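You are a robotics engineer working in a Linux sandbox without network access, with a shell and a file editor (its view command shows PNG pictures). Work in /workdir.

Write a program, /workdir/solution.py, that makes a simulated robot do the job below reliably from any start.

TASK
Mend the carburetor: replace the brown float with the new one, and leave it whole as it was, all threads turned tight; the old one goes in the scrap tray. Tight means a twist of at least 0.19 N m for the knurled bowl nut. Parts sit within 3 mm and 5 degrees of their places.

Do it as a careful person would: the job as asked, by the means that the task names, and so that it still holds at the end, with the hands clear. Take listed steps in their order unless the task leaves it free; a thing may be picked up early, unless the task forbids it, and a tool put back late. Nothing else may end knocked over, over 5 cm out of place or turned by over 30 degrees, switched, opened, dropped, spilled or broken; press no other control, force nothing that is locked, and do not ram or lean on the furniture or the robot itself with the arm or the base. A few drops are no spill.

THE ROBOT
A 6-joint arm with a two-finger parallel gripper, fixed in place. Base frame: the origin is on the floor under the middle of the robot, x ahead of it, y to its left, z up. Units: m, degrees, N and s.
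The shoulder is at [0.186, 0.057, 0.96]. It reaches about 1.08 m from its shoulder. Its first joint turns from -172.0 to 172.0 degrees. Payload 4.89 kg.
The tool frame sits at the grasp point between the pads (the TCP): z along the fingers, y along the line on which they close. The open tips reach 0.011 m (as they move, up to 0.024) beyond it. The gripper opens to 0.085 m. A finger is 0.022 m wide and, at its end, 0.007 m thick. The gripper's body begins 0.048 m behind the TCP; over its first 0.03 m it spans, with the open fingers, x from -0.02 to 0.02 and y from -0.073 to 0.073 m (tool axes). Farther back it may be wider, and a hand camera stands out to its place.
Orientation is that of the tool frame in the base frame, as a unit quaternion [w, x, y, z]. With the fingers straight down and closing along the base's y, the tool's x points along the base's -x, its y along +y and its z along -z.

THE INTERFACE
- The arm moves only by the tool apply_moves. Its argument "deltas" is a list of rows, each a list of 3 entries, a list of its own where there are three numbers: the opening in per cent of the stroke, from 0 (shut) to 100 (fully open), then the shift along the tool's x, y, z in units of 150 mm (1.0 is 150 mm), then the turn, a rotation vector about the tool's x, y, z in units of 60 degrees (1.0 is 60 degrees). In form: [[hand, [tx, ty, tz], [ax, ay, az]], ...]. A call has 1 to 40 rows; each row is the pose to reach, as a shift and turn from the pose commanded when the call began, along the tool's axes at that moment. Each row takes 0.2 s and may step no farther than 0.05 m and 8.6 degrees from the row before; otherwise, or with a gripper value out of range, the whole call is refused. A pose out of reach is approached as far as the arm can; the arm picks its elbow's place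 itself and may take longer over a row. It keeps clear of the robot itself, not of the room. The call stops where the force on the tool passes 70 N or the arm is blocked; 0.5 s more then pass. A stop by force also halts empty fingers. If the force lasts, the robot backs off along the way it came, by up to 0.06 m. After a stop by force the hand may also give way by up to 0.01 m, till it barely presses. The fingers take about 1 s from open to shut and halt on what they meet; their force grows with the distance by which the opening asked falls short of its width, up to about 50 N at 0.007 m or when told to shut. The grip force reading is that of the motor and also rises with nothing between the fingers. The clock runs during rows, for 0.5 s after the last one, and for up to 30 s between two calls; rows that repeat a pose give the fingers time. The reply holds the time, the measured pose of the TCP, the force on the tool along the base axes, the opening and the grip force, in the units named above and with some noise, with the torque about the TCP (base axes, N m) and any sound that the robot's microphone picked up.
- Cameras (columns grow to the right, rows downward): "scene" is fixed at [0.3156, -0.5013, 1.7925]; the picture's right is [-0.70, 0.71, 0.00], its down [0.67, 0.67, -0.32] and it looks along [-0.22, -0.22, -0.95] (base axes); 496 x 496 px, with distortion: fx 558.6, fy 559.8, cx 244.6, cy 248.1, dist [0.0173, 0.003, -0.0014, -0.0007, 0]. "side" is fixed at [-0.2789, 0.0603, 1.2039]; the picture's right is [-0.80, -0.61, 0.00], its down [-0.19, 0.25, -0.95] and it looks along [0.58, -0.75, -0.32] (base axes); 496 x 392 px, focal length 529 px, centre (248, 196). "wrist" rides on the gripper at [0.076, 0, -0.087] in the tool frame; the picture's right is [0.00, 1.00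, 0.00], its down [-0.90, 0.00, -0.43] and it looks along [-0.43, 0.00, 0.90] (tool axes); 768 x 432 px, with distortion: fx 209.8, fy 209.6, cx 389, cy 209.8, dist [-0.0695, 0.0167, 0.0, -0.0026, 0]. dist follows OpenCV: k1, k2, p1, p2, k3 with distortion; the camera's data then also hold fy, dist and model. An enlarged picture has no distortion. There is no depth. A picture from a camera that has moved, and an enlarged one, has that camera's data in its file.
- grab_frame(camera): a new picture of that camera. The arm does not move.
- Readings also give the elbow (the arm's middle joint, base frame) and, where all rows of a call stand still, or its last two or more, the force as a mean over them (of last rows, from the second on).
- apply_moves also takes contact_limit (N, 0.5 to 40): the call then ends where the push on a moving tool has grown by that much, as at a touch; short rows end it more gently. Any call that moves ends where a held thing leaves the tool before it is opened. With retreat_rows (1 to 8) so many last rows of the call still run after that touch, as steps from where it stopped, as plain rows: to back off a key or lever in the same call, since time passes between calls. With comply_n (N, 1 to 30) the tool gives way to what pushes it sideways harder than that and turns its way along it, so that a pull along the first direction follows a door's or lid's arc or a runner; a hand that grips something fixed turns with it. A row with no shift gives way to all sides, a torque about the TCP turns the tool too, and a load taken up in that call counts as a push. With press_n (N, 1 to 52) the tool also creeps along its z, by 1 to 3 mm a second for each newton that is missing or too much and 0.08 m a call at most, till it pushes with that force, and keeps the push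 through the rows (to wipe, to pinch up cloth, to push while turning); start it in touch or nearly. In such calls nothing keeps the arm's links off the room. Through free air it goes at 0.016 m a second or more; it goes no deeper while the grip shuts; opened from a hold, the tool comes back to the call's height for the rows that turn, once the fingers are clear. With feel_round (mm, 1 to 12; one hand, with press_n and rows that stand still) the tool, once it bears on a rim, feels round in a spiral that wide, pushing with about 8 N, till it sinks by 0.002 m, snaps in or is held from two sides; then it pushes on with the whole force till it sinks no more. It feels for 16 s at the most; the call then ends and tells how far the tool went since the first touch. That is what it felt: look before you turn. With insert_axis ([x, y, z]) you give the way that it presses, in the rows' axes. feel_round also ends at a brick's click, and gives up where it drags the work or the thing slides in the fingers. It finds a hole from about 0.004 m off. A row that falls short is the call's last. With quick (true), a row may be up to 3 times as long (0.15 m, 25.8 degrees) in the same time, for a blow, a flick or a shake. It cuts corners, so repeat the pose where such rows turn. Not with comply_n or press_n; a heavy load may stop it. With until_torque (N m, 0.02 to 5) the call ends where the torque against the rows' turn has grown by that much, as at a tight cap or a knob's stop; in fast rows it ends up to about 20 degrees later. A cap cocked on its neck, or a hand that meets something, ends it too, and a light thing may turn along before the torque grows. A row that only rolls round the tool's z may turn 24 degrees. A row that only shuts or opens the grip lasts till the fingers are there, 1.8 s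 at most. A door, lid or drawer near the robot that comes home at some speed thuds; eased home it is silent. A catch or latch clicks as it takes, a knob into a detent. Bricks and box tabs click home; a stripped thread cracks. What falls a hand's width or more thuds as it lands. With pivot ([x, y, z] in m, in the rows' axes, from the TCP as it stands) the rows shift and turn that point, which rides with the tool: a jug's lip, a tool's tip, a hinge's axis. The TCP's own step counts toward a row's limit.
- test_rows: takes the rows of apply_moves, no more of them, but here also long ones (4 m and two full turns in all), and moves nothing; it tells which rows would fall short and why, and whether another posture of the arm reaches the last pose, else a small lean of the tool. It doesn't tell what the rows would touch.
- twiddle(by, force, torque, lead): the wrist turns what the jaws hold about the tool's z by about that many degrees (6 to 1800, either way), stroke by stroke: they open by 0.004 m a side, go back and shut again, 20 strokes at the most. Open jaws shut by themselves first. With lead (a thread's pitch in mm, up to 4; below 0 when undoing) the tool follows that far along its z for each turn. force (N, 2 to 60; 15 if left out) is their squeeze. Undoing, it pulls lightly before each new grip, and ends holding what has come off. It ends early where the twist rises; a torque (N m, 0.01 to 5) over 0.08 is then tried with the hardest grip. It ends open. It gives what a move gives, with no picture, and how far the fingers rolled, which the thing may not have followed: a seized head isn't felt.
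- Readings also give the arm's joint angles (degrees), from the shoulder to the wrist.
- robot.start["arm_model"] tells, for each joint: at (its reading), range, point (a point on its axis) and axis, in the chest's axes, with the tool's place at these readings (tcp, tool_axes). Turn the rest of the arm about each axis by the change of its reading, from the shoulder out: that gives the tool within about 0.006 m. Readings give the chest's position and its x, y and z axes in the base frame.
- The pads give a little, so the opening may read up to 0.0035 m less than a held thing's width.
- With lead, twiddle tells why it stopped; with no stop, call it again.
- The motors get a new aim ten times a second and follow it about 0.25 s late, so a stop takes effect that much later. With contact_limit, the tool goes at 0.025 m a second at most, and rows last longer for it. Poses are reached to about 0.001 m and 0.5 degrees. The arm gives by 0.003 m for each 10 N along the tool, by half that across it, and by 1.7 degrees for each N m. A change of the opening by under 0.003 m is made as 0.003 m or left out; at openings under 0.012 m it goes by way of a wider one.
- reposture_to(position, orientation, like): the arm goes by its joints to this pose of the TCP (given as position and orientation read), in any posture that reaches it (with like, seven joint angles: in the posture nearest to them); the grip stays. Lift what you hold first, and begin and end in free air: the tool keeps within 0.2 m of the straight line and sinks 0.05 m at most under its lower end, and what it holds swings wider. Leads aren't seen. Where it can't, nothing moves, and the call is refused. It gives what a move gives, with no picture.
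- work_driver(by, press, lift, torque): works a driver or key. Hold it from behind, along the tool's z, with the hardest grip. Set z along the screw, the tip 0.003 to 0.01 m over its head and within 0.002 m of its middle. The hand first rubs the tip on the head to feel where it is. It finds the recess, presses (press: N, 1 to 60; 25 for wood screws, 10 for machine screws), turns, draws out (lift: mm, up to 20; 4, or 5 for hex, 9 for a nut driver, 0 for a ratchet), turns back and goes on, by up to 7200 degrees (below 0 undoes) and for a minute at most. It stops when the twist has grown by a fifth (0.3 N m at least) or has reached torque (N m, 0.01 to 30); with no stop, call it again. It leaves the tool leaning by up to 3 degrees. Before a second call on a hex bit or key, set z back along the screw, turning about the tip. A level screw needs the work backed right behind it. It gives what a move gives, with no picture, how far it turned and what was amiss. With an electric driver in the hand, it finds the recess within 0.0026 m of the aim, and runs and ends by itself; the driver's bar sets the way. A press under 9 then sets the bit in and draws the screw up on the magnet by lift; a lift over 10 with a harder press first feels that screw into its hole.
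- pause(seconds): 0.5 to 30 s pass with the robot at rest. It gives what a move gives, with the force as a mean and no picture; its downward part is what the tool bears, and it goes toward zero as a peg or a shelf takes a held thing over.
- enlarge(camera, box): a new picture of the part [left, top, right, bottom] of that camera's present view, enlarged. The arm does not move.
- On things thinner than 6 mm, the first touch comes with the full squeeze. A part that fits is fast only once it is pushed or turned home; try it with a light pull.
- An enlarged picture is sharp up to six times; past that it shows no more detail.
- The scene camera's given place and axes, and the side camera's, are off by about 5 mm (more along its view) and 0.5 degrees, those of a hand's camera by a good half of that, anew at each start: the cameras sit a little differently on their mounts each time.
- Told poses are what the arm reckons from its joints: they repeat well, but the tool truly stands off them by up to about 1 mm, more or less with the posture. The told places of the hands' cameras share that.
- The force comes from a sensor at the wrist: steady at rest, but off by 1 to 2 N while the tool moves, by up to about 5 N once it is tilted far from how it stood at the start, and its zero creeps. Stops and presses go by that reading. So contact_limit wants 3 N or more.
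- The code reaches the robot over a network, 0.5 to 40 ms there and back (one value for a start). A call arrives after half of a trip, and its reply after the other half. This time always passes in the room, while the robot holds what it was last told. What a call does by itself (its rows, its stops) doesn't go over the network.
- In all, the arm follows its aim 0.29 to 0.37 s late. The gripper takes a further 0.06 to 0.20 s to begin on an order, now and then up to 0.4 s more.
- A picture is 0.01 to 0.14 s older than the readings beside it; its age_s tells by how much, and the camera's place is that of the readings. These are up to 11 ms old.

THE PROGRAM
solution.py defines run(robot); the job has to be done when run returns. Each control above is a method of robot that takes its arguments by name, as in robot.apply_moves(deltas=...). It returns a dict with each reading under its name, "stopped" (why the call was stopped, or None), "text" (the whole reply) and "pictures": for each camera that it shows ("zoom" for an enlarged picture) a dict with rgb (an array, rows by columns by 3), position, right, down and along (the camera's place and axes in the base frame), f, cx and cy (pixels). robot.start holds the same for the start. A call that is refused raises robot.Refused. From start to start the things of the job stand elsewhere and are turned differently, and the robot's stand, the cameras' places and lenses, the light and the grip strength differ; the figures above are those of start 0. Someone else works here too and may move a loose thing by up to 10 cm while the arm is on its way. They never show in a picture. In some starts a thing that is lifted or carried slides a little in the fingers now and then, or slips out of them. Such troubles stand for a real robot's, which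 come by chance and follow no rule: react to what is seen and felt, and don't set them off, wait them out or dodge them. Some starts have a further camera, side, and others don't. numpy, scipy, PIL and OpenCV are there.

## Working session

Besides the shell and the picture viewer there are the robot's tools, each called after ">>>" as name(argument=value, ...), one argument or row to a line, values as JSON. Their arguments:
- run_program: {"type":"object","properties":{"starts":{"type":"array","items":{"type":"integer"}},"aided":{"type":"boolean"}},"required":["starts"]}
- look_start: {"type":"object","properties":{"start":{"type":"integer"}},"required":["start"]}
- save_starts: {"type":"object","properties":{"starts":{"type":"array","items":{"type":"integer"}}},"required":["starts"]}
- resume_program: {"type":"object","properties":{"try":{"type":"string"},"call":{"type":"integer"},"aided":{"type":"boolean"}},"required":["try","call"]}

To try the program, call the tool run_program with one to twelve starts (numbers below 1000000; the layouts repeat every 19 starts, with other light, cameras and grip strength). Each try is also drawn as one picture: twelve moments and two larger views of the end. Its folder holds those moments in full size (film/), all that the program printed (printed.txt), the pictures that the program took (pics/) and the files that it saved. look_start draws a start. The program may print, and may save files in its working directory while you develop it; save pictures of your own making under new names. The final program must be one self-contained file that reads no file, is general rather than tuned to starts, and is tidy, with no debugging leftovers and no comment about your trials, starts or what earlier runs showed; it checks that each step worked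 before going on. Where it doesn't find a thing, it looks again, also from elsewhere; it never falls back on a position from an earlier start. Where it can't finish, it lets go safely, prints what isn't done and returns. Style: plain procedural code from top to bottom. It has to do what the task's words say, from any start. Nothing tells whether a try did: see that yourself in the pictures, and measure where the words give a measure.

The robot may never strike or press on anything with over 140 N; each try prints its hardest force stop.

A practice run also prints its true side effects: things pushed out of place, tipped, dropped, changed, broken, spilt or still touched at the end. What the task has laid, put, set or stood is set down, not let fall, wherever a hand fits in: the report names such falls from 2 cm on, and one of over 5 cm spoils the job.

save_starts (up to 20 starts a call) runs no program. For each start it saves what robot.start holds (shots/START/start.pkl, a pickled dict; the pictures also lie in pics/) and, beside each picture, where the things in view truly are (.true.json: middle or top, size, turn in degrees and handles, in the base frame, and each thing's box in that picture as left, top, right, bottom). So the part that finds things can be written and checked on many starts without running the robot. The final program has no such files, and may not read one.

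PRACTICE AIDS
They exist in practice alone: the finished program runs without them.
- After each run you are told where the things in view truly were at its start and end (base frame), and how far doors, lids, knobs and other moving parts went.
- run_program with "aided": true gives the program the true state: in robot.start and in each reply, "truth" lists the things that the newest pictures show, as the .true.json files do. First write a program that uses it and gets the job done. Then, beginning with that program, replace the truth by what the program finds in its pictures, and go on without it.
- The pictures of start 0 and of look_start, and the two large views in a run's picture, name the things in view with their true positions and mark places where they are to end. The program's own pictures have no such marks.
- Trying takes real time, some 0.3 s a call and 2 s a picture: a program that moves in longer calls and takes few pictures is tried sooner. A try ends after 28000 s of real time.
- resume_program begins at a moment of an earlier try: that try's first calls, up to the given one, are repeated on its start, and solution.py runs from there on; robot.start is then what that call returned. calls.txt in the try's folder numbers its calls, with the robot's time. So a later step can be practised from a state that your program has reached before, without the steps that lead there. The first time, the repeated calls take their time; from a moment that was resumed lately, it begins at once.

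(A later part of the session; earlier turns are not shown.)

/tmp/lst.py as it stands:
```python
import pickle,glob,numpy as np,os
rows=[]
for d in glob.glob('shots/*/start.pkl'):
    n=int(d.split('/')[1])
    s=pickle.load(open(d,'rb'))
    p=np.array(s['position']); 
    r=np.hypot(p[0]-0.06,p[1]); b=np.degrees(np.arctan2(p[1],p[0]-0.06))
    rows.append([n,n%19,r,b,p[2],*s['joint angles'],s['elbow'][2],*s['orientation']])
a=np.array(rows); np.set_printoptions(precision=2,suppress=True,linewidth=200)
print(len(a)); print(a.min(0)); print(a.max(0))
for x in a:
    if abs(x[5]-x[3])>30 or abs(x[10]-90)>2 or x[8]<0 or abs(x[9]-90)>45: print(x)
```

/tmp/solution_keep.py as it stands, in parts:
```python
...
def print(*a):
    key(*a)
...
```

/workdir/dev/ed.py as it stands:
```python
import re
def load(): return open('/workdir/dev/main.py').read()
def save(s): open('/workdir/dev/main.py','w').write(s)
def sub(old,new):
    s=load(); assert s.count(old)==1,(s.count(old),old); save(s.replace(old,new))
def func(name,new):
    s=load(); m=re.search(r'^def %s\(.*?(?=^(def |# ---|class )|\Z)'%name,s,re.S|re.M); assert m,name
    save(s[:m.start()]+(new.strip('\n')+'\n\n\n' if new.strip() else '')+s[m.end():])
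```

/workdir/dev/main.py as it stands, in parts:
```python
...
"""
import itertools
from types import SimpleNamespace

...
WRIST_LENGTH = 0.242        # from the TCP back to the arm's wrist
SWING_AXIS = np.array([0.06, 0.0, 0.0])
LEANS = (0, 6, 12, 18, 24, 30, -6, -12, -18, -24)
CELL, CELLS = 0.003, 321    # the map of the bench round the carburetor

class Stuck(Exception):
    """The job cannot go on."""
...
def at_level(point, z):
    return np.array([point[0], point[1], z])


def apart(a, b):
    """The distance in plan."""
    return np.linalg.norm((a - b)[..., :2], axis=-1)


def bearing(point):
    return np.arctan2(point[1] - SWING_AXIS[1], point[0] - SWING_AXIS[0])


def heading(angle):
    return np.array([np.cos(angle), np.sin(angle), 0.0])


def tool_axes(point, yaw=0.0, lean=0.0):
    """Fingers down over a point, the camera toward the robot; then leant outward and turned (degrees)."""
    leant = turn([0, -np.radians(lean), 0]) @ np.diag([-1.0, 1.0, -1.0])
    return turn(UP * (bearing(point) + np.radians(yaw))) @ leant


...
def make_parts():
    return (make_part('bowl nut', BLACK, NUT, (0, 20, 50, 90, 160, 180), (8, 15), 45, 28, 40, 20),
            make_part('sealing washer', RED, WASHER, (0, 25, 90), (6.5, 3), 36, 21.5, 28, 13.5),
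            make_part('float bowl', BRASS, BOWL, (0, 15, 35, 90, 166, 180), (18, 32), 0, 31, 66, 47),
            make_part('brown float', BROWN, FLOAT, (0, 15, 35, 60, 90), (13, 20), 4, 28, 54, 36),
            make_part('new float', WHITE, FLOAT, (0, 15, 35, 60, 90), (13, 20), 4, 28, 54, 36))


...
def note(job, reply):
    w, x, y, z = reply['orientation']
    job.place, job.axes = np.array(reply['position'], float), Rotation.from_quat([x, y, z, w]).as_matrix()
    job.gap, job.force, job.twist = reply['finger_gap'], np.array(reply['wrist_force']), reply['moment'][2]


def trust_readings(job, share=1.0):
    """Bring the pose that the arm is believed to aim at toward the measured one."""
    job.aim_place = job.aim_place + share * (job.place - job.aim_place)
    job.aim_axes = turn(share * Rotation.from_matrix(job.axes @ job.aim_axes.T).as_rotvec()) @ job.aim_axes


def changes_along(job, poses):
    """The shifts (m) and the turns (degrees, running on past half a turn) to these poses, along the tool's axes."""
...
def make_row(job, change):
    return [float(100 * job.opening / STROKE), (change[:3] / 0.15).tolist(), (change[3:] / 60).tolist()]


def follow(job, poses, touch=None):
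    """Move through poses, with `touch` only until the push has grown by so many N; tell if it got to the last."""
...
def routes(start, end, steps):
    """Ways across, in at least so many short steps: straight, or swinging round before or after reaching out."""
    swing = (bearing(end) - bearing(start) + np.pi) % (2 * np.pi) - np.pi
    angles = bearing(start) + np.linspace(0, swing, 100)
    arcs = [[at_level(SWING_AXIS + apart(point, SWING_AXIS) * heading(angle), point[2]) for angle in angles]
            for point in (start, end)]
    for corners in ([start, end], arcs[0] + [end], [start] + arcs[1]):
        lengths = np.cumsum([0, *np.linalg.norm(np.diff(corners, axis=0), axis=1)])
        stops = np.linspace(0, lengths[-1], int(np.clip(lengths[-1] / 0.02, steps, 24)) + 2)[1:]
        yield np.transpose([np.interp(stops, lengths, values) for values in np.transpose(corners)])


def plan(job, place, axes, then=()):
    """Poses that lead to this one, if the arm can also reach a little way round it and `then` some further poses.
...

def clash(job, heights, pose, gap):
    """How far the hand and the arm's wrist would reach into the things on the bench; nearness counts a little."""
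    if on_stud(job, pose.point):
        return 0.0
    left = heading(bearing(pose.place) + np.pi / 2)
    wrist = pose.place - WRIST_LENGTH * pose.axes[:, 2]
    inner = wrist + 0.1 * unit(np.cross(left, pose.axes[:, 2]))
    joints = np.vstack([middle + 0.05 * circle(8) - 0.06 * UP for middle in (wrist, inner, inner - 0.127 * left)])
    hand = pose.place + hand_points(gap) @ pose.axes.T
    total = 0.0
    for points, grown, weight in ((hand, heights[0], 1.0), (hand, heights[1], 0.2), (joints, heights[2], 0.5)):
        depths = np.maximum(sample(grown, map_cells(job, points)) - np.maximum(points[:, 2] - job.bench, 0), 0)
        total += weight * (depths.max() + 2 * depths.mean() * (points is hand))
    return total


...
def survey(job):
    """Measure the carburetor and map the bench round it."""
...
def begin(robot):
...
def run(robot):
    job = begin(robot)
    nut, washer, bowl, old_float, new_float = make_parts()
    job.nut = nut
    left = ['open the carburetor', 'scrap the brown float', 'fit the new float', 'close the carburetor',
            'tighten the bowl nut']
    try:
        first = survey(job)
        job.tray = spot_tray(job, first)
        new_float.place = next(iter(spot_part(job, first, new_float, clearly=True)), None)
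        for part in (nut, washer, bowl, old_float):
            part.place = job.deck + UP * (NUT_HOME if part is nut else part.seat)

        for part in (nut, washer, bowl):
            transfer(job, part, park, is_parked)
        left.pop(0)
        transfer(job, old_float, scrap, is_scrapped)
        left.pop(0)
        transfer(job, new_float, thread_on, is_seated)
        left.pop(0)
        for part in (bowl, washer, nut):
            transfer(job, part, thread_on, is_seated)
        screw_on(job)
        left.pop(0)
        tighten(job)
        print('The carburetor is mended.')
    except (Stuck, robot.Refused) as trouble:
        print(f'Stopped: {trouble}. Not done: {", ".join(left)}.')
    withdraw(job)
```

```bash
cd /workdir; python /tmp/lst.py
```

```text
179
[   0.      0.      0.38 -131.23    1.02 -137.5   -83.9     0.      2.2   -14.5    89.8  -137.5     1.     -0.     -0.      1.     -0.  ]
[2541.     18.      0.81   41.05    1.23   69.7    57.3     0.    116.7   105.6    90.2    69.6     1.39    0.      0.      1.      0.  ]
[1002.     14.      0.42 -131.23    1.23   67.2   -72.2     0.     57.7   -14.5    90.     67.2     1.09    0.      0.      1.      0.  ]
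[2001.      6.      0.42 -130.44    1.15   68.    -83.9     0.     72.1   -11.8    89.9    68.1     1.     -0.      0.      1.      0.  ]
[2002.      7.      0.42 -128.82    1.15   69.7   -83.8     0.     72.4   -11.6    90.     69.6     1.01   -0.     -0.      1.     -0.  ]
```

```bash
cd /workdir; (cat dev/main.py; cat <<'E'


def run(robot):
    job = begin(robot)
    joints = robot.start['joint angles']
    ahead = heading(np.radians(joints[0]))
    behind = (job.place - SWING_AXIS) @ ahead
    print('behind', behind, robot.start['arm_model']['point'], robot.start['text'][-600:])
    for z in (1.15, 1.25, 1.35):
        place = at_level(job.place + (0.42 - behind) * ahead, z)
        poses = [(p, job.axes) for p in np.linspace(job.place, place, 30)[1:]]
        print(z, robot.test_rows(deltas=[make_row(job, c) for c in changes_along(job, poses)[1:]])['text'][-200:])
    for z in (1.15, 1.25, 1.35):
        place = at_level(job.place + (0.42 - behind) * ahead, z)
        try:
            r = robot.reposture_to(position=place.tolist(), orientation=robot.start['orientation'], like=[joints[0], 0, 0, 80, 80, 90, joints[6]])
            print(z, r['text'][:500])
            break
        except robot.Refused as e:
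            print(z, 'refused', e)
E
) > solution.py
```

```text
(no output)
```

>>> run_program(
  starts=[1002,2001],
  aided=true,
)

```text
start 1002: the program ran to its end; ended at 4 s after 4 calls; force stops 0; side effects: none; picture: runs/055_start1002/film.png
truly, at the start (base frame, m): new float middle [0.123, -0.948, 0.75], turned 90.0 degrees; float bowl middle [-0.02, -0.875, 0.826], turned 180.0 degrees; knurled bowl nut middle [-0.02, -0.875, 0.854], turned 180.0 degrees; scrap tray top [0.24, -0.875, 0.744], turned 180.0 degrees
truly, at the end (base frame, m): new float middle [0.123, -0.948, 0.75], turned 90.0 degrees; float bowl middle [-0.02, -0.875, 0.826], turned 180.0 degrees; knurled bowl nut middle [-0.02, -0.875, 0.854], turned 180.0 degrees; scrap tray top [0.24, -0.875, 0.744], turned 180.0 degrees
behind -0.4029087032653107 [[0.06, 0.0, 0.0], [-0.0672, 0.0534, 0.0], [-0.0672, 0.0534, 0.0], [-0.1032, -0.3704, 0.1299], [-0.1412, -0.4609, 0.5095], [-0.2583, -0.4117, 0.5095], [-0.2196, -0.3195, 0.4094]] clock: 0.0
position: [-0.2199, -0.3194, 1.2275]
orientation: [0.0, 0.0, 1.0, 0.0]
wrist_force: [0.0, 0.0, 0.0]
moment: [0.0, 0.0, 0.0]
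finger_gap: 0.0851
gripper_force: 0.1
joint angles: [67.2, -72.2, 0.0, 57.7, -14.5, 90.0, 67.2]
elbow: [-0.103, -0.37, 1.0901]
chest position: [-0.0, 0.0001, 0.9601]
chest axes: [[1.0, -0.0002, 0.0], [0.0002, 1.0, 0.0], [0.0, 0.0, 1.0]]
1.15 , 12, 13, 14, 15, 16, 17, 18, 19, 20, 21, 22, 23, 24, 25, 26, 27, 28, 29 (row 3: the arm would meet the robot's body; short by 0.03 m and 0.0 degrees; another posture of the arm reaches the last pose)
1.25  12, 13, 14, 15, 16, 17, 18, 19, 20, 21, 22, 23, 24, 25, 26, 27, 28, 29 (row 2: the arm would meet the robot's body; short by 0.009 m and 0.0 degrees; another posture of the arm reaches the last pose)
1.35  12, 13, 14, 15, 16, 17, 18, 19, 20, 21, 22, 23, 24, 25, 26, 27, 28, 29 (row 2: the arm would meet the robot's body; short by 0.014 m and 0.0 degrees; another posture of the arm reaches the last pose)
1.15 clock: 4.2
position: [0.0992, 0.439, 1.1498]
orientation: [0.001, 0.0, 1.0, 0.002]
wrist_force: [-0.7, -0.6, -0.2]
moment: [0.1, -0.1, -0.05]
finger_gap: 0.0851
gripper_force: 0.1
joint angles: [67.2, -9.9, 0.0, 98.0, 88.3, 90.0, 67.2]
elbow: [0.0249, -0.064, 1.379]
chest position: [-0.0, 0.0, 0.9601]
chest axes: [[1.0, 0.0, 0.0], [0.0, 1.0, 0.0001], [0.0, -0.0001, 1.0]]

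start 2001: the program ran to its end; ended at 4 s after 4 calls; force stops 0; side effects: none; picture: runs/055_start2001/film.png
truly, at the start (base frame, m): new float middle [0.089, -0.857, 0.75], turned 98.0 degrees; float bowl middle [-0.02, -0.825, 0.826], turned 180.0 degrees; knurled bowl nut middle [-0.02, -0.825, 0.854], turned 180.0 degrees; scrap tray top [0.24, -0.825, 0.744], turned 180.0 degrees; blue-topped workpiece middle [-0.275, -0.39, 0.75], turned 90.0 degrees; short parallel middle [-0.37, -0.365, 0.748], turned 90.0 degrees; short parallel middle [-0.37, -0.415, 0.748], turned 90.0 degrees
truly, at the end (base frame, m): new float middle [0.089, -0.857, 0.75], turned 98.0 degrees; float bowl middle [-0.02, -0.825, 0.826], turned 180.0 degrees; knurled bowl nut middle [-0.02, -0.825, 0.854], turned 180.0 degrees; scrap tray top [0.24, -0.825, 0.744], turned 180.0 degrees
behind -0.4027397592372712 [[0.06, 0.0, 0.0], [-0.068, 0.0517, 0.0], [-0.068, 0.0517, 0.0], [-0.1048, -0.3892, 0.0451], [-0.1347, -0.4633, 0.4288], [-0.2525, -0.4158, 0.4288], [-0.2151, -0.3231, 0.3287]] clock: 0.0
position: [-0.2154, -0.3231, 1.1467]
orientation: [-0.001, 0.001, 1.0, 0.0]
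wrist_force: [0.0, 0.0, 0.0]
moment: [0.0, 0.0, 0.0]
finger_gap: 0.0853
gripper_force: 0.0
joint angles: [68.0, -83.9, 0.0, 72.1, -11.8, 89.9, 68.1]
elbow: [-0.105, -0.3889, 1.0049]
chest position: [0.0, 0.0, 0.96]
chest axes: [[1.0, -0.0002, 0.0], [0.0002, 1.0, 0.0], [0.0, 0.0, 1.0]]
1.15  12, 13, 14, 15, 16, 17, 18, 19, 20, 21, 22, 23, 24, 25, 26, 27, 28, 29 (row 5: the arm would meet the robot's body; short by 0.009 m and 0.0 degrees; another posture of the arm reaches the last pose)
1.25 , 12, 13, 14, 15, 16, 17, 18, 19, 20, 21, 22, 23, 24, 25, 26, 27, 28, 29 (row 5: the arm would meet the robot's body; short by 0.01 m and 0.0 degrees; another posture of the arm reaches the last pose)
1.35  12, 13, 14, 15, 16, 17, 18, 19, 20, 21, 22, 23, 24, 25, 26, 27, 28, 29 (row 4: the arm would meet the robot's body; short by 0.007 m and 0.0 degrees; another posture of the arm reaches the last pose)
1.15 clock: 3.9
position: [0.0932, 0.4393, 1.15]
orientation: [0.0, 0.002, 1.0, -0.001]
wrist_force: [0.0, -0.4, 0.1]
moment: [0.04, 0.0, 0.01]
finger_gap: 0.0853
gripper_force: 0.1
joint angles: [68.0, -9.7, 0.0, 97.8, 88.0, 90.0, 68.2]
elbow: [0.027, -0.064, 1.3789]
chest position: [0.0, 0.0, 0.96]
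chest axes: [[1.0, 0.0001, 0.0], [-0.0001, 1.0, 0.0], [0.0, 0.0, 1.0]]
```

```bash
cd /workdir; python - <<'E'
import sys; sys.path.insert(0,'dev')
from ed import *
sub("""    swing = (bearing(end) - bearing(start) + np.pi) % (2 * np.pi) - np.pi
    angles = bearing(start) + np.linspace(0, swing, 100)
""","""    angles = np.linspace(bearing(start), bearing(end), 100)
""")
sub('''def clash(job, heights, pose, gap):''','''def unfold(job):
    """Bring an arm that starts bent over backward across its shoulder, and swing it round to the front."""
    first_joint = job.robot.start['joint angles'][0]
    ahead = heading(np.radians(first_joint))
    behind = (SWING_AXIS - job.place) @ ahead
    if behind < 0:
        return
    x, y, z, w = Rotation.from_matrix(job.axes).as_quat().tolist()
    note(job, job.robot.reposture_to(position=(job.place + (behind + READY_REACH) * ahead).tolist(),
                                     orientation=[w, x, y, z], like=[first_joint, 0, 0, 90, 90, 90, first_joint]))
    trust_readings(job)
    front = at_level(SWING_AXIS + READY_REACH * heading(0), job.place[2])
    poses = plan(job, front, tool_axes(front))
    if not poses or not follow(job, poses):
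        raise Stuck('the arm does not get to the front of the robot')


def clash(job, heights, pose, gap):''')
sub("""SWING_AXIS = np.array([0.06, 0.0, 0.0])
""","""SWING_AXIS = np.array([0.06, 0.0, 0.0])
READY_REACH = 0.45          # from that axis, with the elbow bent square
""")
sub("""    try:
        first = survey(job)
""","""    try:
        unfold(job)
        first = survey(job)
""")
E
cat > /tmp/lst2.py <<'E'
import pickle,glob,numpy as np,os
rows=[]
for d in glob.glob('shots/*/start.pkl'):
    n=int(d.split('/')[1])
    if n<1000: continue
    s=pickle.load(open(d,'rb'))
    p=np.array(s['position']); 
    r=np.hypot(p[0]-0.06,p[1]); b=np.degrees(np.arctan2(p[1],p[0]-0.06))
    rows.append((n,n%19,r,b,p[2],s['joint angles'][0],s['joint angles'][3]))
rows.sort(key=lambda x:x[3])
for x in rows[:14]+rows[-2:]+sorted(rows,key=lambda x:x[2])[:3]: print('%4d %2d r=%.3f b=%.1f z=%.3f j1=%.1f j4=%.1f'%x)
E
python /tmp/lst2.py; (cat dev/main.py; cat <<'E'


def run(robot):
    job = begin(robot)
    job.nut = make_parts()[0]
    try:
        unfold(job)
        survey(job)
        print('surveyed', job.deck, robot.pause(seconds=0.5)['joint angles'])
    except (Stuck, robot.Refused) as trouble:
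        print('Stopped', trouble)
E
) > solution.py
```

```text
1002 14 r=0.425 b=-131.2 z=1.228 j1=67.2 j4=57.7
2001  6 r=0.425 b=-130.4 z=1.147 j1=68.0 j4=72.1
2002  7 r=0.423 b=-128.8 z=1.147 j1=69.7 j4=72.4
1914 14 r=0.808 b=-124.6 z=1.130 j1=-134.2 j4=14.9
1945  7 r=0.806 b=-121.8 z=1.147 j1=-131.4 j4=5.3
2066 14 r=0.804 b=-120.2 z=1.147 j1=-129.8 j4=8.4
2090  0 r=0.804 b=-119.4 z=1.146 j1=-129.0 j4=9.4
2059  7 r=0.803 b=-119.3 z=1.141 j1=-128.9 j4=13.9
2161 14 r=0.801 b=-116.7 z=1.147 j1=-126.3 j4=12.7
2408 14 r=0.800 b=-116.3 z=1.147 j1=-125.9 j4=13.2
2275 14 r=0.799 b=-114.7 z=1.147 j1=-124.3 j4=14.7
1963  6 r=0.799 b=-114.5 z=1.147 j1=-124.1 j4=14.8
2218 14 r=0.799 b=-114.4 z=1.147 j1=-124.1 j4=14.9
1907  7 r=0.799 b=-114.1 z=1.124 j1=-123.8 j4=24.5
1901  1 r=0.586 b=33.1 z=1.104 j1=19.9 j4=83.9
1923  4 r=0.474 b=35.2 z=1.136 j1=18.8 j4=95.9
1903  3 r=0.382 b=-30.6 z=1.108 j1=-51.1 j4=110.3
1913 13 r=0.388 b=26.1 z=1.062 j1=6.0 j4=116.0
2071  0 r=0.393 b=-51.8 z=1.053 j1=-71.7 j4=116.7
```

>>> run_program(
  starts=[1002,2001,2002],
  aided=true,
)

```text
start 1002: the program ran to its end; ended at 0 s after 1 calls; force stops 0; side effects: none; picture: runs/056_start1002/film.png
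truly, at the start (base frame, m): new float middle [0.123, -0.948, 0.75], turned 90.0 degrees; float bowl middle [-0.02, -0.875, 0.826], turned 180.0 degrees; knurled bowl nut middle [-0.02, -0.875, 0.854], turned 180.0 degrees; scrap tray top [0.24, -0.875, 0.744], turned 180.0 degrees
truly, at the end (base frame, m): new float middle [0.123, -0.948, 0.75], turned 90.0 degrees; float bowl middle [-0.02, -0.875, 0.826], turned 180.0 degrees; knurled bowl nut middle [-0.02, -0.875, 0.854], turned 180.0 degrees; scrap tray top [0.24, -0.875, 0.744], turned 180.0 degrees
Stopped it found no way there; nothing moved

start 2001: the program ran to its end; ended at 43 s after 29 calls; force stops 0; side effects: none; picture: runs/056_start2001/film.png
truly, at the start (base frame, m): new float middle [0.089, -0.857, 0.75], turned 98.0 degrees; float bowl middle [-0.02, -0.825, 0.826], turned 180.0 degrees; knurled bowl nut middle [-0.02, -0.825, 0.854], turned 180.0 degrees; scrap tray top [0.24, -0.825, 0.744], turned 180.0 degrees; blue-topped workpiece middle [-0.275, -0.39, 0.75], turned 90.0 degrees; short parallel middle [-0.37, -0.365, 0.748], turned 90.0 degrees; short parallel middle [-0.37, -0.415, 0.748], turned 90.0 degrees
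truly, at the end (base frame, m): new float middle [0.089, -0.857, 0.75], turned 98.0 degrees; float bowl middle [-0.02, -0.825, 0.826], turned 180.0 degrees; red sealing washer middle [-0.02, -0.825, 0.845], turned 180.0 degrees; knurled bowl nut middle [-0.02, -0.825, 0.854], turned 180.0 degrees; scrap tray top [0.24, -0.825, 0.744], turned 180.0 degrees; carburetor parts board middle [-0.215, -0.815, 0.752], turned 180.0 degrees; scrap tray middle [0.24, -0.825, 0.755], turned 180.0 degrees; carburetor leaflet middle [0.026, -1.168, 0.873], turned 173.0 degrees; bearing cup middle [0.361, -0.847, 0.761], turned 180.0 degrees; tall flange nut middle [0.361, -0.781, 0.754], turned 180.0 degrees
surveyed [-0.02044103 -0.82493649  0.8081    ] [-104.7, 51.7, 0.0, 48.9, 100.6, 90.0, -9.2]

start 2002: the program ran to its end; ended at 43 s after 29 calls; force stops 0; side effects: none; picture: runs/056_start2002/film.png
truly, at the start (base frame, m): new float middle [0.105, -0.64, 0.75], turned 63.0 degrees; float bowl middle [-0.02, -0.775, 0.826], turned 180.0 degrees; knurled bowl nut middle [-0.02, -0.775, 0.854], turned 180.0 degrees; scrap tray top [0.109, -0.82, 0.744], turned -179.0 degrees; blue-topped workpiece middle [-0.275, -0.34, 0.75], turned 90.0 degrees; short parallel middle [-0.37, -0.315, 0.748], turned 90.0 degrees; short parallel middle [-0.37, -0.365, 0.748], turned 90.0 degrees
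truly, at the end (base frame, m): new float middle [0.105, -0.64, 0.75], turned 63.0 degrees; float bowl middle [-0.02, -0.775, 0.826], turned 180.0 degrees; red sealing washer middle [-0.02, -0.775, 0.845], turned 180.0 degrees; knurled bowl nut middle [-0.02, -0.775, 0.854], turned 180.0 degrees; scrap tray top [0.109, -0.82, 0.744], turned -179.0 degrees; scrap tray middle [0.109, -0.82, 0.755], turned -179.0 degrees; carburetor parts board middle [-0.215, -0.765, 0.752], turned 180.0 degrees; carburetor leaflet middle [-0.132, -1.068, 0.873], turned 172.0 degrees; bearing cup middle [0.361, -0.797, 0.761], turned 180.0 degrees; tall flange nut middle [0.361, -0.731, 0.754], turned 180.0 degrees
surveyed [-0.0195342  -0.77413757  0.8069    ] [-106.0, 43.4, 0.0, 64.0, 107.5, 89.9, -10.1]
```

```bash
cd /workdir; (cat dev/main.py; cat <<'E'


def run(robot):
    job = begin(robot)
    joints = robot.start['joint angles']
    ahead = heading(np.radians(joints[0]))
    behind = (SWING_AXIS - job.place) @ ahead
    home = dict(position=robot.start['position'], orientation=robot.start['orientation'], like=joints)
    for z in (1.0, 1.05, 1.1, 1.15, 1.2, 1.25, 1.3):
        line = []
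        for reach in (0.3, 0.35, 0.4, 0.45, 0.5, 0.55):
            place = at_level(job.place + (reach + behind) * ahead, z)
            try:
                r = robot.reposture_to(position=place.tolist(), orientation=robot.start['orientation'], like=[joints[0], 0, 0, 90, 90, 90, joints[0]])
                line.append('ok(%d,%d)' % (r['joint angles'][1], r['joint angles'][3]))
            except robot.Refused as e:
                line.append('--'); continue
            try:
                robot.reposture_to(**home)
            except robot.Refused as e:
                print('no return', z, reach, line); return
        print(z, *line)
E
) > solution.py
```

```text
(no output)
```

>>> run_program(
  starts=[1002,2001],
  aided=true,
)

```text
start 1002: the program ran to its end; ended at 5 s after 4 calls; force stops 0; side effects: none; picture: runs/057_start1002/film.png
truly, at the start (base frame, m): new float middle [0.123, -0.948, 0.75], turned 90.0 degrees; float bowl middle [-0.02, -0.875, 0.826], turned 180.0 degrees; knurled bowl nut middle [-0.02, -0.875, 0.854], turned 180.0 degrees; scrap tray top [0.24, -0.875, 0.744], turned 180.0 degrees
truly, at the end (base frame, m): new float middle [0.123, -0.948, 0.75], turned 90.0 degrees; float bowl middle [-0.02, -0.875, 0.826], turned 180.0 degrees; knurled bowl nut middle [-0.02, -0.875, 0.854], turned 180.0 degrees; scrap tray top [0.24, -0.875, 0.744], turned 180.0 degrees
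no return 1.0 0.4 ['--', '--', 'ok(-8,119)']

start 2001: the program ran to its end; ended at 5 s after 4 calls; force stops 0; side effects: none; picture: runs/057_start2001/film.png
truly, at the start (base frame, m): new float middle [0.089, -0.857, 0.75], turned 98.0 degrees; float bowl middle [-0.02, -0.825, 0.826], turned 180.0 degrees; knurled bowl nut middle [-0.02, -0.825, 0.854], turned 180.0 degrees; scrap tray top [0.24, -0.825, 0.744], turned 180.0 degrees; blue-topped workpiece middle [-0.275, -0.39, 0.75], turned 90.0 degrees; short parallel middle [-0.37, -0.365, 0.748], turned 90.0 degrees; short parallel middle [-0.37, -0.415, 0.748], turned 90.0 degrees
truly, at the end (base frame, m): new float middle [0.089, -0.857, 0.75], turned 98.0 degrees; float bowl middle [-0.02, -0.825, 0.826], turned 180.0 degrees; knurled bowl nut middle [-0.02, -0.825, 0.854], turned 180.0 degrees; scrap tray top [0.24, -0.825, 0.744], turned 180.0 degrees
no return 1.0 0.4 ['--', '--', 'ok(-9,119)']
```

```bash
cd /workdir; python - <<'E'
import sys; sys.path.insert(0,'dev')
from ed import *
func('unfold','''def unfold(job):
    """Bring an arm that starts bent over backward across its shoulder, and swing it round to the front."""
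    first_joint = job.robot.start['joint angles'][0]
    ahead = heading(np.radians(first_joint))
    behind = (SWING_AXIS - job.place) @ ahead
    if behind < 0:
        return
    for z, reach in itertools.product(READY_HEIGHTS, READY_REACHES):
        with contextlib.suppress(job.robot.Refused):
            note(job, job.robot.reposture_to(position=at_level(job.place + (behind + reach) * ahead, z).tolist(),
                                             orientation=job.robot.start['orientation'],
                                             like=[first_joint, 0, 0, 90, 90, 90, first_joint]))
            break
    trust_readings(job)
    front = at_level(SWING_AXIS + apart(job.place, SWING_AXIS) * heading(0), job.place[2])
    poses = plan(job, front, tool_axes(front))
    if not poses or not follow(job, poses):
        raise Stuck('the arm does not unfold')
''')
sub("""READY_REACH = 0.45          # from that axis, with the elbow bent square
""","""READY_REACHES = (0.42, 0.5)                 # from that axis, with the elbow bent about square
READY_HEIGHTS = (1.12, 1.07, 1.02, 1.2)     # of the TCP, a little over the shoulder
""")
sub("import itertools\n","import contextlib\nimport itertools\n")
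E
(cat dev/main.py; cat <<'E'


def run(robot):
    job = begin(robot)
    job.nut = make_parts()[0]
    try:
        unfold(job)
        print('unfolded', job.place)
        survey(job)
        print('surveyed', job.deck, robot.pause(seconds=0.5)['joint angles'])
    except (Stuck, robot.Refused) as trouble:
        print('Stopped', trouble)
E
) > solution.py
```

```text
(no output)
```

>>> run_program(
  starts=[1002,2001,2002,1914,1945,1903,2071],
  aided=true,
)

```text
start 1002: the program ran to its end; ended at 42 s after 29 calls; force stops 0; side effects: none; picture: runs/058_start1002/film.png
truly, at the start (base frame, m): new float middle [0.123, -0.948, 0.75], turned 90.0 degrees; float bowl middle [-0.02, -0.875, 0.826], turned 180.0 degrees; knurled bowl nut middle [-0.02, -0.875, 0.854], turned 180.0 degrees; scrap tray top [0.24, -0.875, 0.744], turned 180.0 degrees
truly, at the end (base frame, m): new float middle [0.123, -0.948, 0.75], turned 90.0 degrees; float bowl middle [-0.02, -0.875, 0.826], turned 180.0 degrees; red sealing washer middle [-0.02, -0.875, 0.845], turned 180.0 degrees; knurled bowl nut middle [-0.02, -0.875, 0.854], turned 180.0 degrees; scrap tray top [0.24, -0.875, 0.744], turned 180.0 degrees; carburetor leaflet middle [-0.013, -1.117, 0.873], turned -176.0 degrees; carburetor parts board middle [-0.215, -0.865, 0.752], turned 180.0 degrees; scrap tray middle [0.24, -0.875, 0.755], turned 180.0 degrees; bearing cup middle [0.361, -0.897, 0.761], turned 180.0 degrees; tall flange nut middle [0.361, -0.831, 0.754], turned 180.0 degrees
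unfolded [0.5014 0.0014 1.1208]
surveyed [-0.0201335  -0.87518452  0.8079    ] [-103.8, 63.5, 0.0, 26.2, 89.8, 90.0, -8.8]

start 2001: the program ran to its end; ended at 42 s after 29 calls; force stops 0; side effects: none; picture: runs/058_start2001/film.png
truly, at the start (base frame, m): new float middle [0.089, -0.857, 0.75], turned 98.0 degrees; float bowl middle [-0.02, -0.825, 0.826], turned 180.0 degrees; knurled bowl nut middle [-0.02, -0.825, 0.854], turned 180.0 degrees; scrap tray top [0.24, -0.825, 0.744], turned 180.0 degrees; blue-topped workpiece middle [-0.275, -0.39, 0.75], turned 90.0 degrees; short parallel middle [-0.37, -0.365, 0.748], turned 90.0 degrees; short parallel middle [-0.37, -0.415, 0.748], turned 90.0 degrees
truly, at the end (base frame, m): new float middle [0.089, -0.857, 0.75], turned 98.0 degrees; float bowl middle [-0.02, -0.825, 0.826], turned 180.0 degrees; red sealing washer middle [-0.02, -0.825, 0.845], turned 180.0 degrees; knurled bowl nut middle [-0.02, -0.825, 0.854], turned 180.0 degrees; scrap tray top [0.24, -0.825, 0.744], turned 180.0 degrees; carburetor parts board middle [-0.215, -0.815, 0.752], turned 180.0 degrees; scrap tray middle [0.24, -0.825, 0.755], turned 180.0 degrees; carburetor leaflet middle [0.026, -1.168, 0.873], turned 173.0 degrees; bearing cup middle [0.361, -0.847, 0.761], turned 180.0 degrees; tall flange nut middle [0.361, -0.781, 0.754], turned 180.0 degrees
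unfolded [5.0060e-01 2.0000e-04 1.1209e+00]
surveyed [-0.02036965 -0.8249394   0.8082    ] [-104.7, 51.7, 0.0, 48.8, 100.6, 90.1, -9.2]

start 2002: the program ran to its end; ended at 44 s after 29 calls; force stops 0; side effects: none; picture: runs/058_start2002/film.png
truly, at the start (base frame, m): new float middle [0.105, -0.64, 0.75], turned 63.0 degrees; float bowl middle [-0.02, -0.775, 0.826], turned 180.0 degrees; knurled bowl nut middle [-0.02, -0.775, 0.854], turned 180.0 degrees; scrap tray top [0.109, -0.82, 0.744], turned -179.0 degrees; blue-topped workpiece middle [-0.275, -0.34, 0.75], turned 90.0 degrees; short parallel middle [-0.37, -0.315, 0.748], turned 90.0 degrees; short parallel middle [-0.37, -0.365, 0.748], turned 90.0 degrees
truly, at the end (base frame, m): new float middle [0.105, -0.64, 0.75], turned 63.0 degrees; float bowl middle [-0.02, -0.775, 0.826], turned 180.0 degrees; red sealing washer middle [-0.02, -0.775, 0.845], turned 180.0 degrees; knurled bowl nut middle [-0.02, -0.775, 0.854], turned 180.0 degrees; scrap tray top [0.109, -0.82, 0.744], turned -179.0 degrees; scrap tray middle [0.109, -0.82, 0.755], turned -179.0 degrees; carburetor parts board middle [-0.215, -0.765, 0.752], turned 180.0 degrees; carburetor leaflet middle [-0.132, -1.068, 0.873], turned 172.0 degrees; bearing cup middle [0.361, -0.797, 0.761], turned 180.0 degrees; tall flange nut middle [0.361, -0.731, 0.754], turned 180.0 degrees
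unfolded [ 0.4989 -0.002   1.1199]
surveyed [-0.01953338 -0.77425998  0.8069    ] [-105.9, 43.5, 0.0, 63.8, 107.2, 90.2, -9.9]

start 1914: the program ran to its end; ended at 32 s after 26 calls; force stops 0; side effects: none; picture: runs/058_start1914/film.png
truly, at the start (base frame, m): new float middle [0.123, -0.948, 0.75], turned 90.0 degrees; float bowl middle [-0.02, -0.875, 0.826], turned 180.0 degrees; knurled bowl nut middle [-0.02, -0.875, 0.854], turned 180.0 degrees; scrap tray top [0.24, -0.875, 0.744], turned 180.0 degrees; short parallel middle [-0.37, -0.465, 0.748], turned 90.0 degrees; tall step block middle [-0.545, -0.485, 0.762], turned 90.0 degrees; strap clamp middle [-0.445, -0.443, 0.745], turned 90.0 degrees
truly, at the end (base frame, m): new float middle [0.123, -0.948, 0.75], turned 90.0 degrees; float bowl middle [-0.02, -0.875, 0.826], turned 180.0 degrees; red sealing washer middle [-0.02, -0.875, 0.845], turned 180.0 degrees; knurled bowl nut middle [-0.02, -0.875, 0.854], turned -180.0 degrees; scrap tray top [0.24, -0.875, 0.744], turned 180.0 degrees; carburetor leaflet middle [-0.013, -1.117, 0.873], turned -176.0 degrees; carburetor parts board middle [-0.215, -0.865, 0.752], turned 180.0 degrees; scrap tray middle [0.24, -0.875, 0.755], turned 180.0 degrees; bearing cup middle [0.361, -0.897, 0.761], turned 180.0 degrees; tall flange nut middle [0.361, -0.831, 0.754], turned 180.0 degrees
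unfolded [-0.3996 -0.6651  1.1304]
surveyed [-0.02022838 -0.8749227   0.8081    ] [-103.8, 63.0, 0.0, 27.1, 90.3, 90.2, -8.8]

start 1945: the program ran to its end; ended at 34 s after 27 calls; force stops 0; side effects: none; picture: runs/058_start1945/film.png
truly, at the start (base frame, m): new float middle [0.105, -0.64, 0.75], turned 63.0 degrees; float bowl middle [-0.02, -0.775, 0.826], turned 180.0 degrees; knurled bowl nut middle [-0.02, -0.775, 0.854], turned 180.0 degrees; scrap tray top [0.109, -0.82, 0.744], turned -179.0 degrees; carburetor parts board middle [-0.215, -0.765, 0.752], turned 180.0 degrees
truly, at the end (base frame, m): new float middle [0.105, -0.64, 0.75], turned 63.0 degrees; float bowl middle [-0.02, -0.775, 0.826], turned 180.0 degrees; red sealing washer middle [-0.02, -0.775, 0.845], turned 180.0 degrees; knurled bowl nut middle [-0.02, -0.775, 0.854], turned -180.0 degrees; scrap tray top [0.109, -0.82, 0.744], turned -179.0 degrees; scrap tray middle [0.109, -0.82, 0.755], turned -179.0 degrees; carburetor parts board middle [-0.215, -0.765, 0.752], turned 180.0 degrees; carburetor leaflet middle [-0.132, -1.068, 0.873], turned 172.0 degrees; bearing cup middle [0.361, -0.797, 0.761], turned 180.0 degrees; tall flange nut middle [0.361, -0.731, 0.754], turned 180.0 degrees
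unfolded [-0.3648 -0.6846  1.147 ]
surveyed [-0.02043119 -0.77439436  0.8082    ] [-105.9, 43.0, 0.0, 64.6, 107.7, 90.0, -10.1]

start 1903: the program ran to its end; ended at 31 s after 25 calls; force stops 0; side effects: none; picture: runs/058_start1903/film.png
truly, at the start (base frame, m): new float middle [0.883, -0.028, 0.75], turned -57.0 degrees; float bowl middle [0.775, -0.07, 0.826], turned -90.0 degrees; knurled bowl nut middle [0.775, -0.07, 0.854], turned -90.0 degrees; scrap tray top [0.775, 0.19, 0.744], turned -90.0 degrees; blue-topped workpiece middle [0.34, -0.325, 0.75], turned 180.0 degrees; short parallel middle [0.365, -0.42, 0.748], turned 180.0 degrees; short parallel middle [0.315, -0.42, 0.748], turned 180.0 degrees
truly, at the end (base frame, m): new float middle [0.883, -0.028, 0.75], turned -57.0 degrees; float bowl middle [0.775, -0.07, 0.826], turned -90.0 degrees; red sealing washer middle [0.775, -0.07, 0.845], turned -90.0 degrees; knurled bowl nut middle [0.775, -0.07, 0.854], turned -90.0 degrees; scrap tray top [0.775, 0.19, 0.744], turned -90.0 degrees; carburetor parts board middle [0.765, -0.265, 0.752], turned -90.0 degrees; scrap tray middle [0.775, 0.19, 0.755], turned -90.0 degrees; carburetor leaflet middle [1.138, 0.033, 0.873], turned -90.0 degrees; bearing cup middle [0.797, 0.311, 0.761], turned -90.0 degrees; tall flange nut middle [0.731, 0.311, 0.754], turned -90.0 degrees
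unfolded [ 0.3885 -0.1946  1.1082]
surveyed [ 0.77514369 -0.06979084  0.8084    ] [-16.0, 35.6, 0.0, 77.4, 113.1, 90.1, -10.5]

start 2071: the program ran to its end; ended at 33 s after 28 calls; force stops 0; side effects: none; picture: runs/058_start2071/film.png
truly, at the start (base frame, m): new float middle [0.015, -0.598, 0.75], turned 4.0 degrees; float bowl middle [-0.02, -0.725, 0.826], turned 180.0 degrees; knurled bowl nut middle [-0.02, -0.725, 0.854], turned 180.0 degrees; scrap tray top [0.142, -0.739, 0.744], turned 57.0 degrees
truly, at the end (base frame, m): new float middle [0.015, -0.598, 0.75], turned 4.0 degrees; float bowl middle [-0.02, -0.725, 0.826], turned 180.0 degrees; red sealing washer middle [-0.02, -0.725, 0.845], turned 180.0 degrees; knurled bowl nut middle [-0.02, -0.725, 0.854], turned 180.0 degrees; scrap tray top [0.142, -0.739, 0.744], turned 57.0 degrees; scrap tray middle [0.142, -0.739, 0.755], turned 57.0 degrees; carburetor parts board middle [-0.215, -0.715, 0.752], turned 180.0 degrees; carburetor leaflet middle [0.116, -1.034, 0.873], turned 165.0 degrees; bearing cup middle [0.361, -0.747, 0.761], turned 180.0 degrees; tall flange nut middle [0.361, -0.681, 0.754], turned 180.0 degrees
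unfolded [ 0.3032 -0.3089  1.0531]
surveyed [-0.019837   -0.72586542  0.809     ] [-106.9, 37.1, 0.0, 74.6, 111.8, 89.8, -10.6]
```

```bash
cd /workdir; python - <<'E'
import sys; sys.path.insert(0,'dev')
from ed import *
sub("""            break
    trust_readings(job)
    front =""","""            break
    else:
        raise Stuck('the arm does not unfold')
    trust_readings(job)
    front =""")
sub("""    if not poses or not follow(job, poses):
        raise Stuck('the arm does not unfold')""","""    if not poses or not follow(job, poses):
        raise Stuck('the arm does not swing to the front')""")
E
awk 'length>120' dev/main.py; cp dev/main.py solution.py; cp dev/main.py dev/main_v7.py
```

```text
(no output)
```

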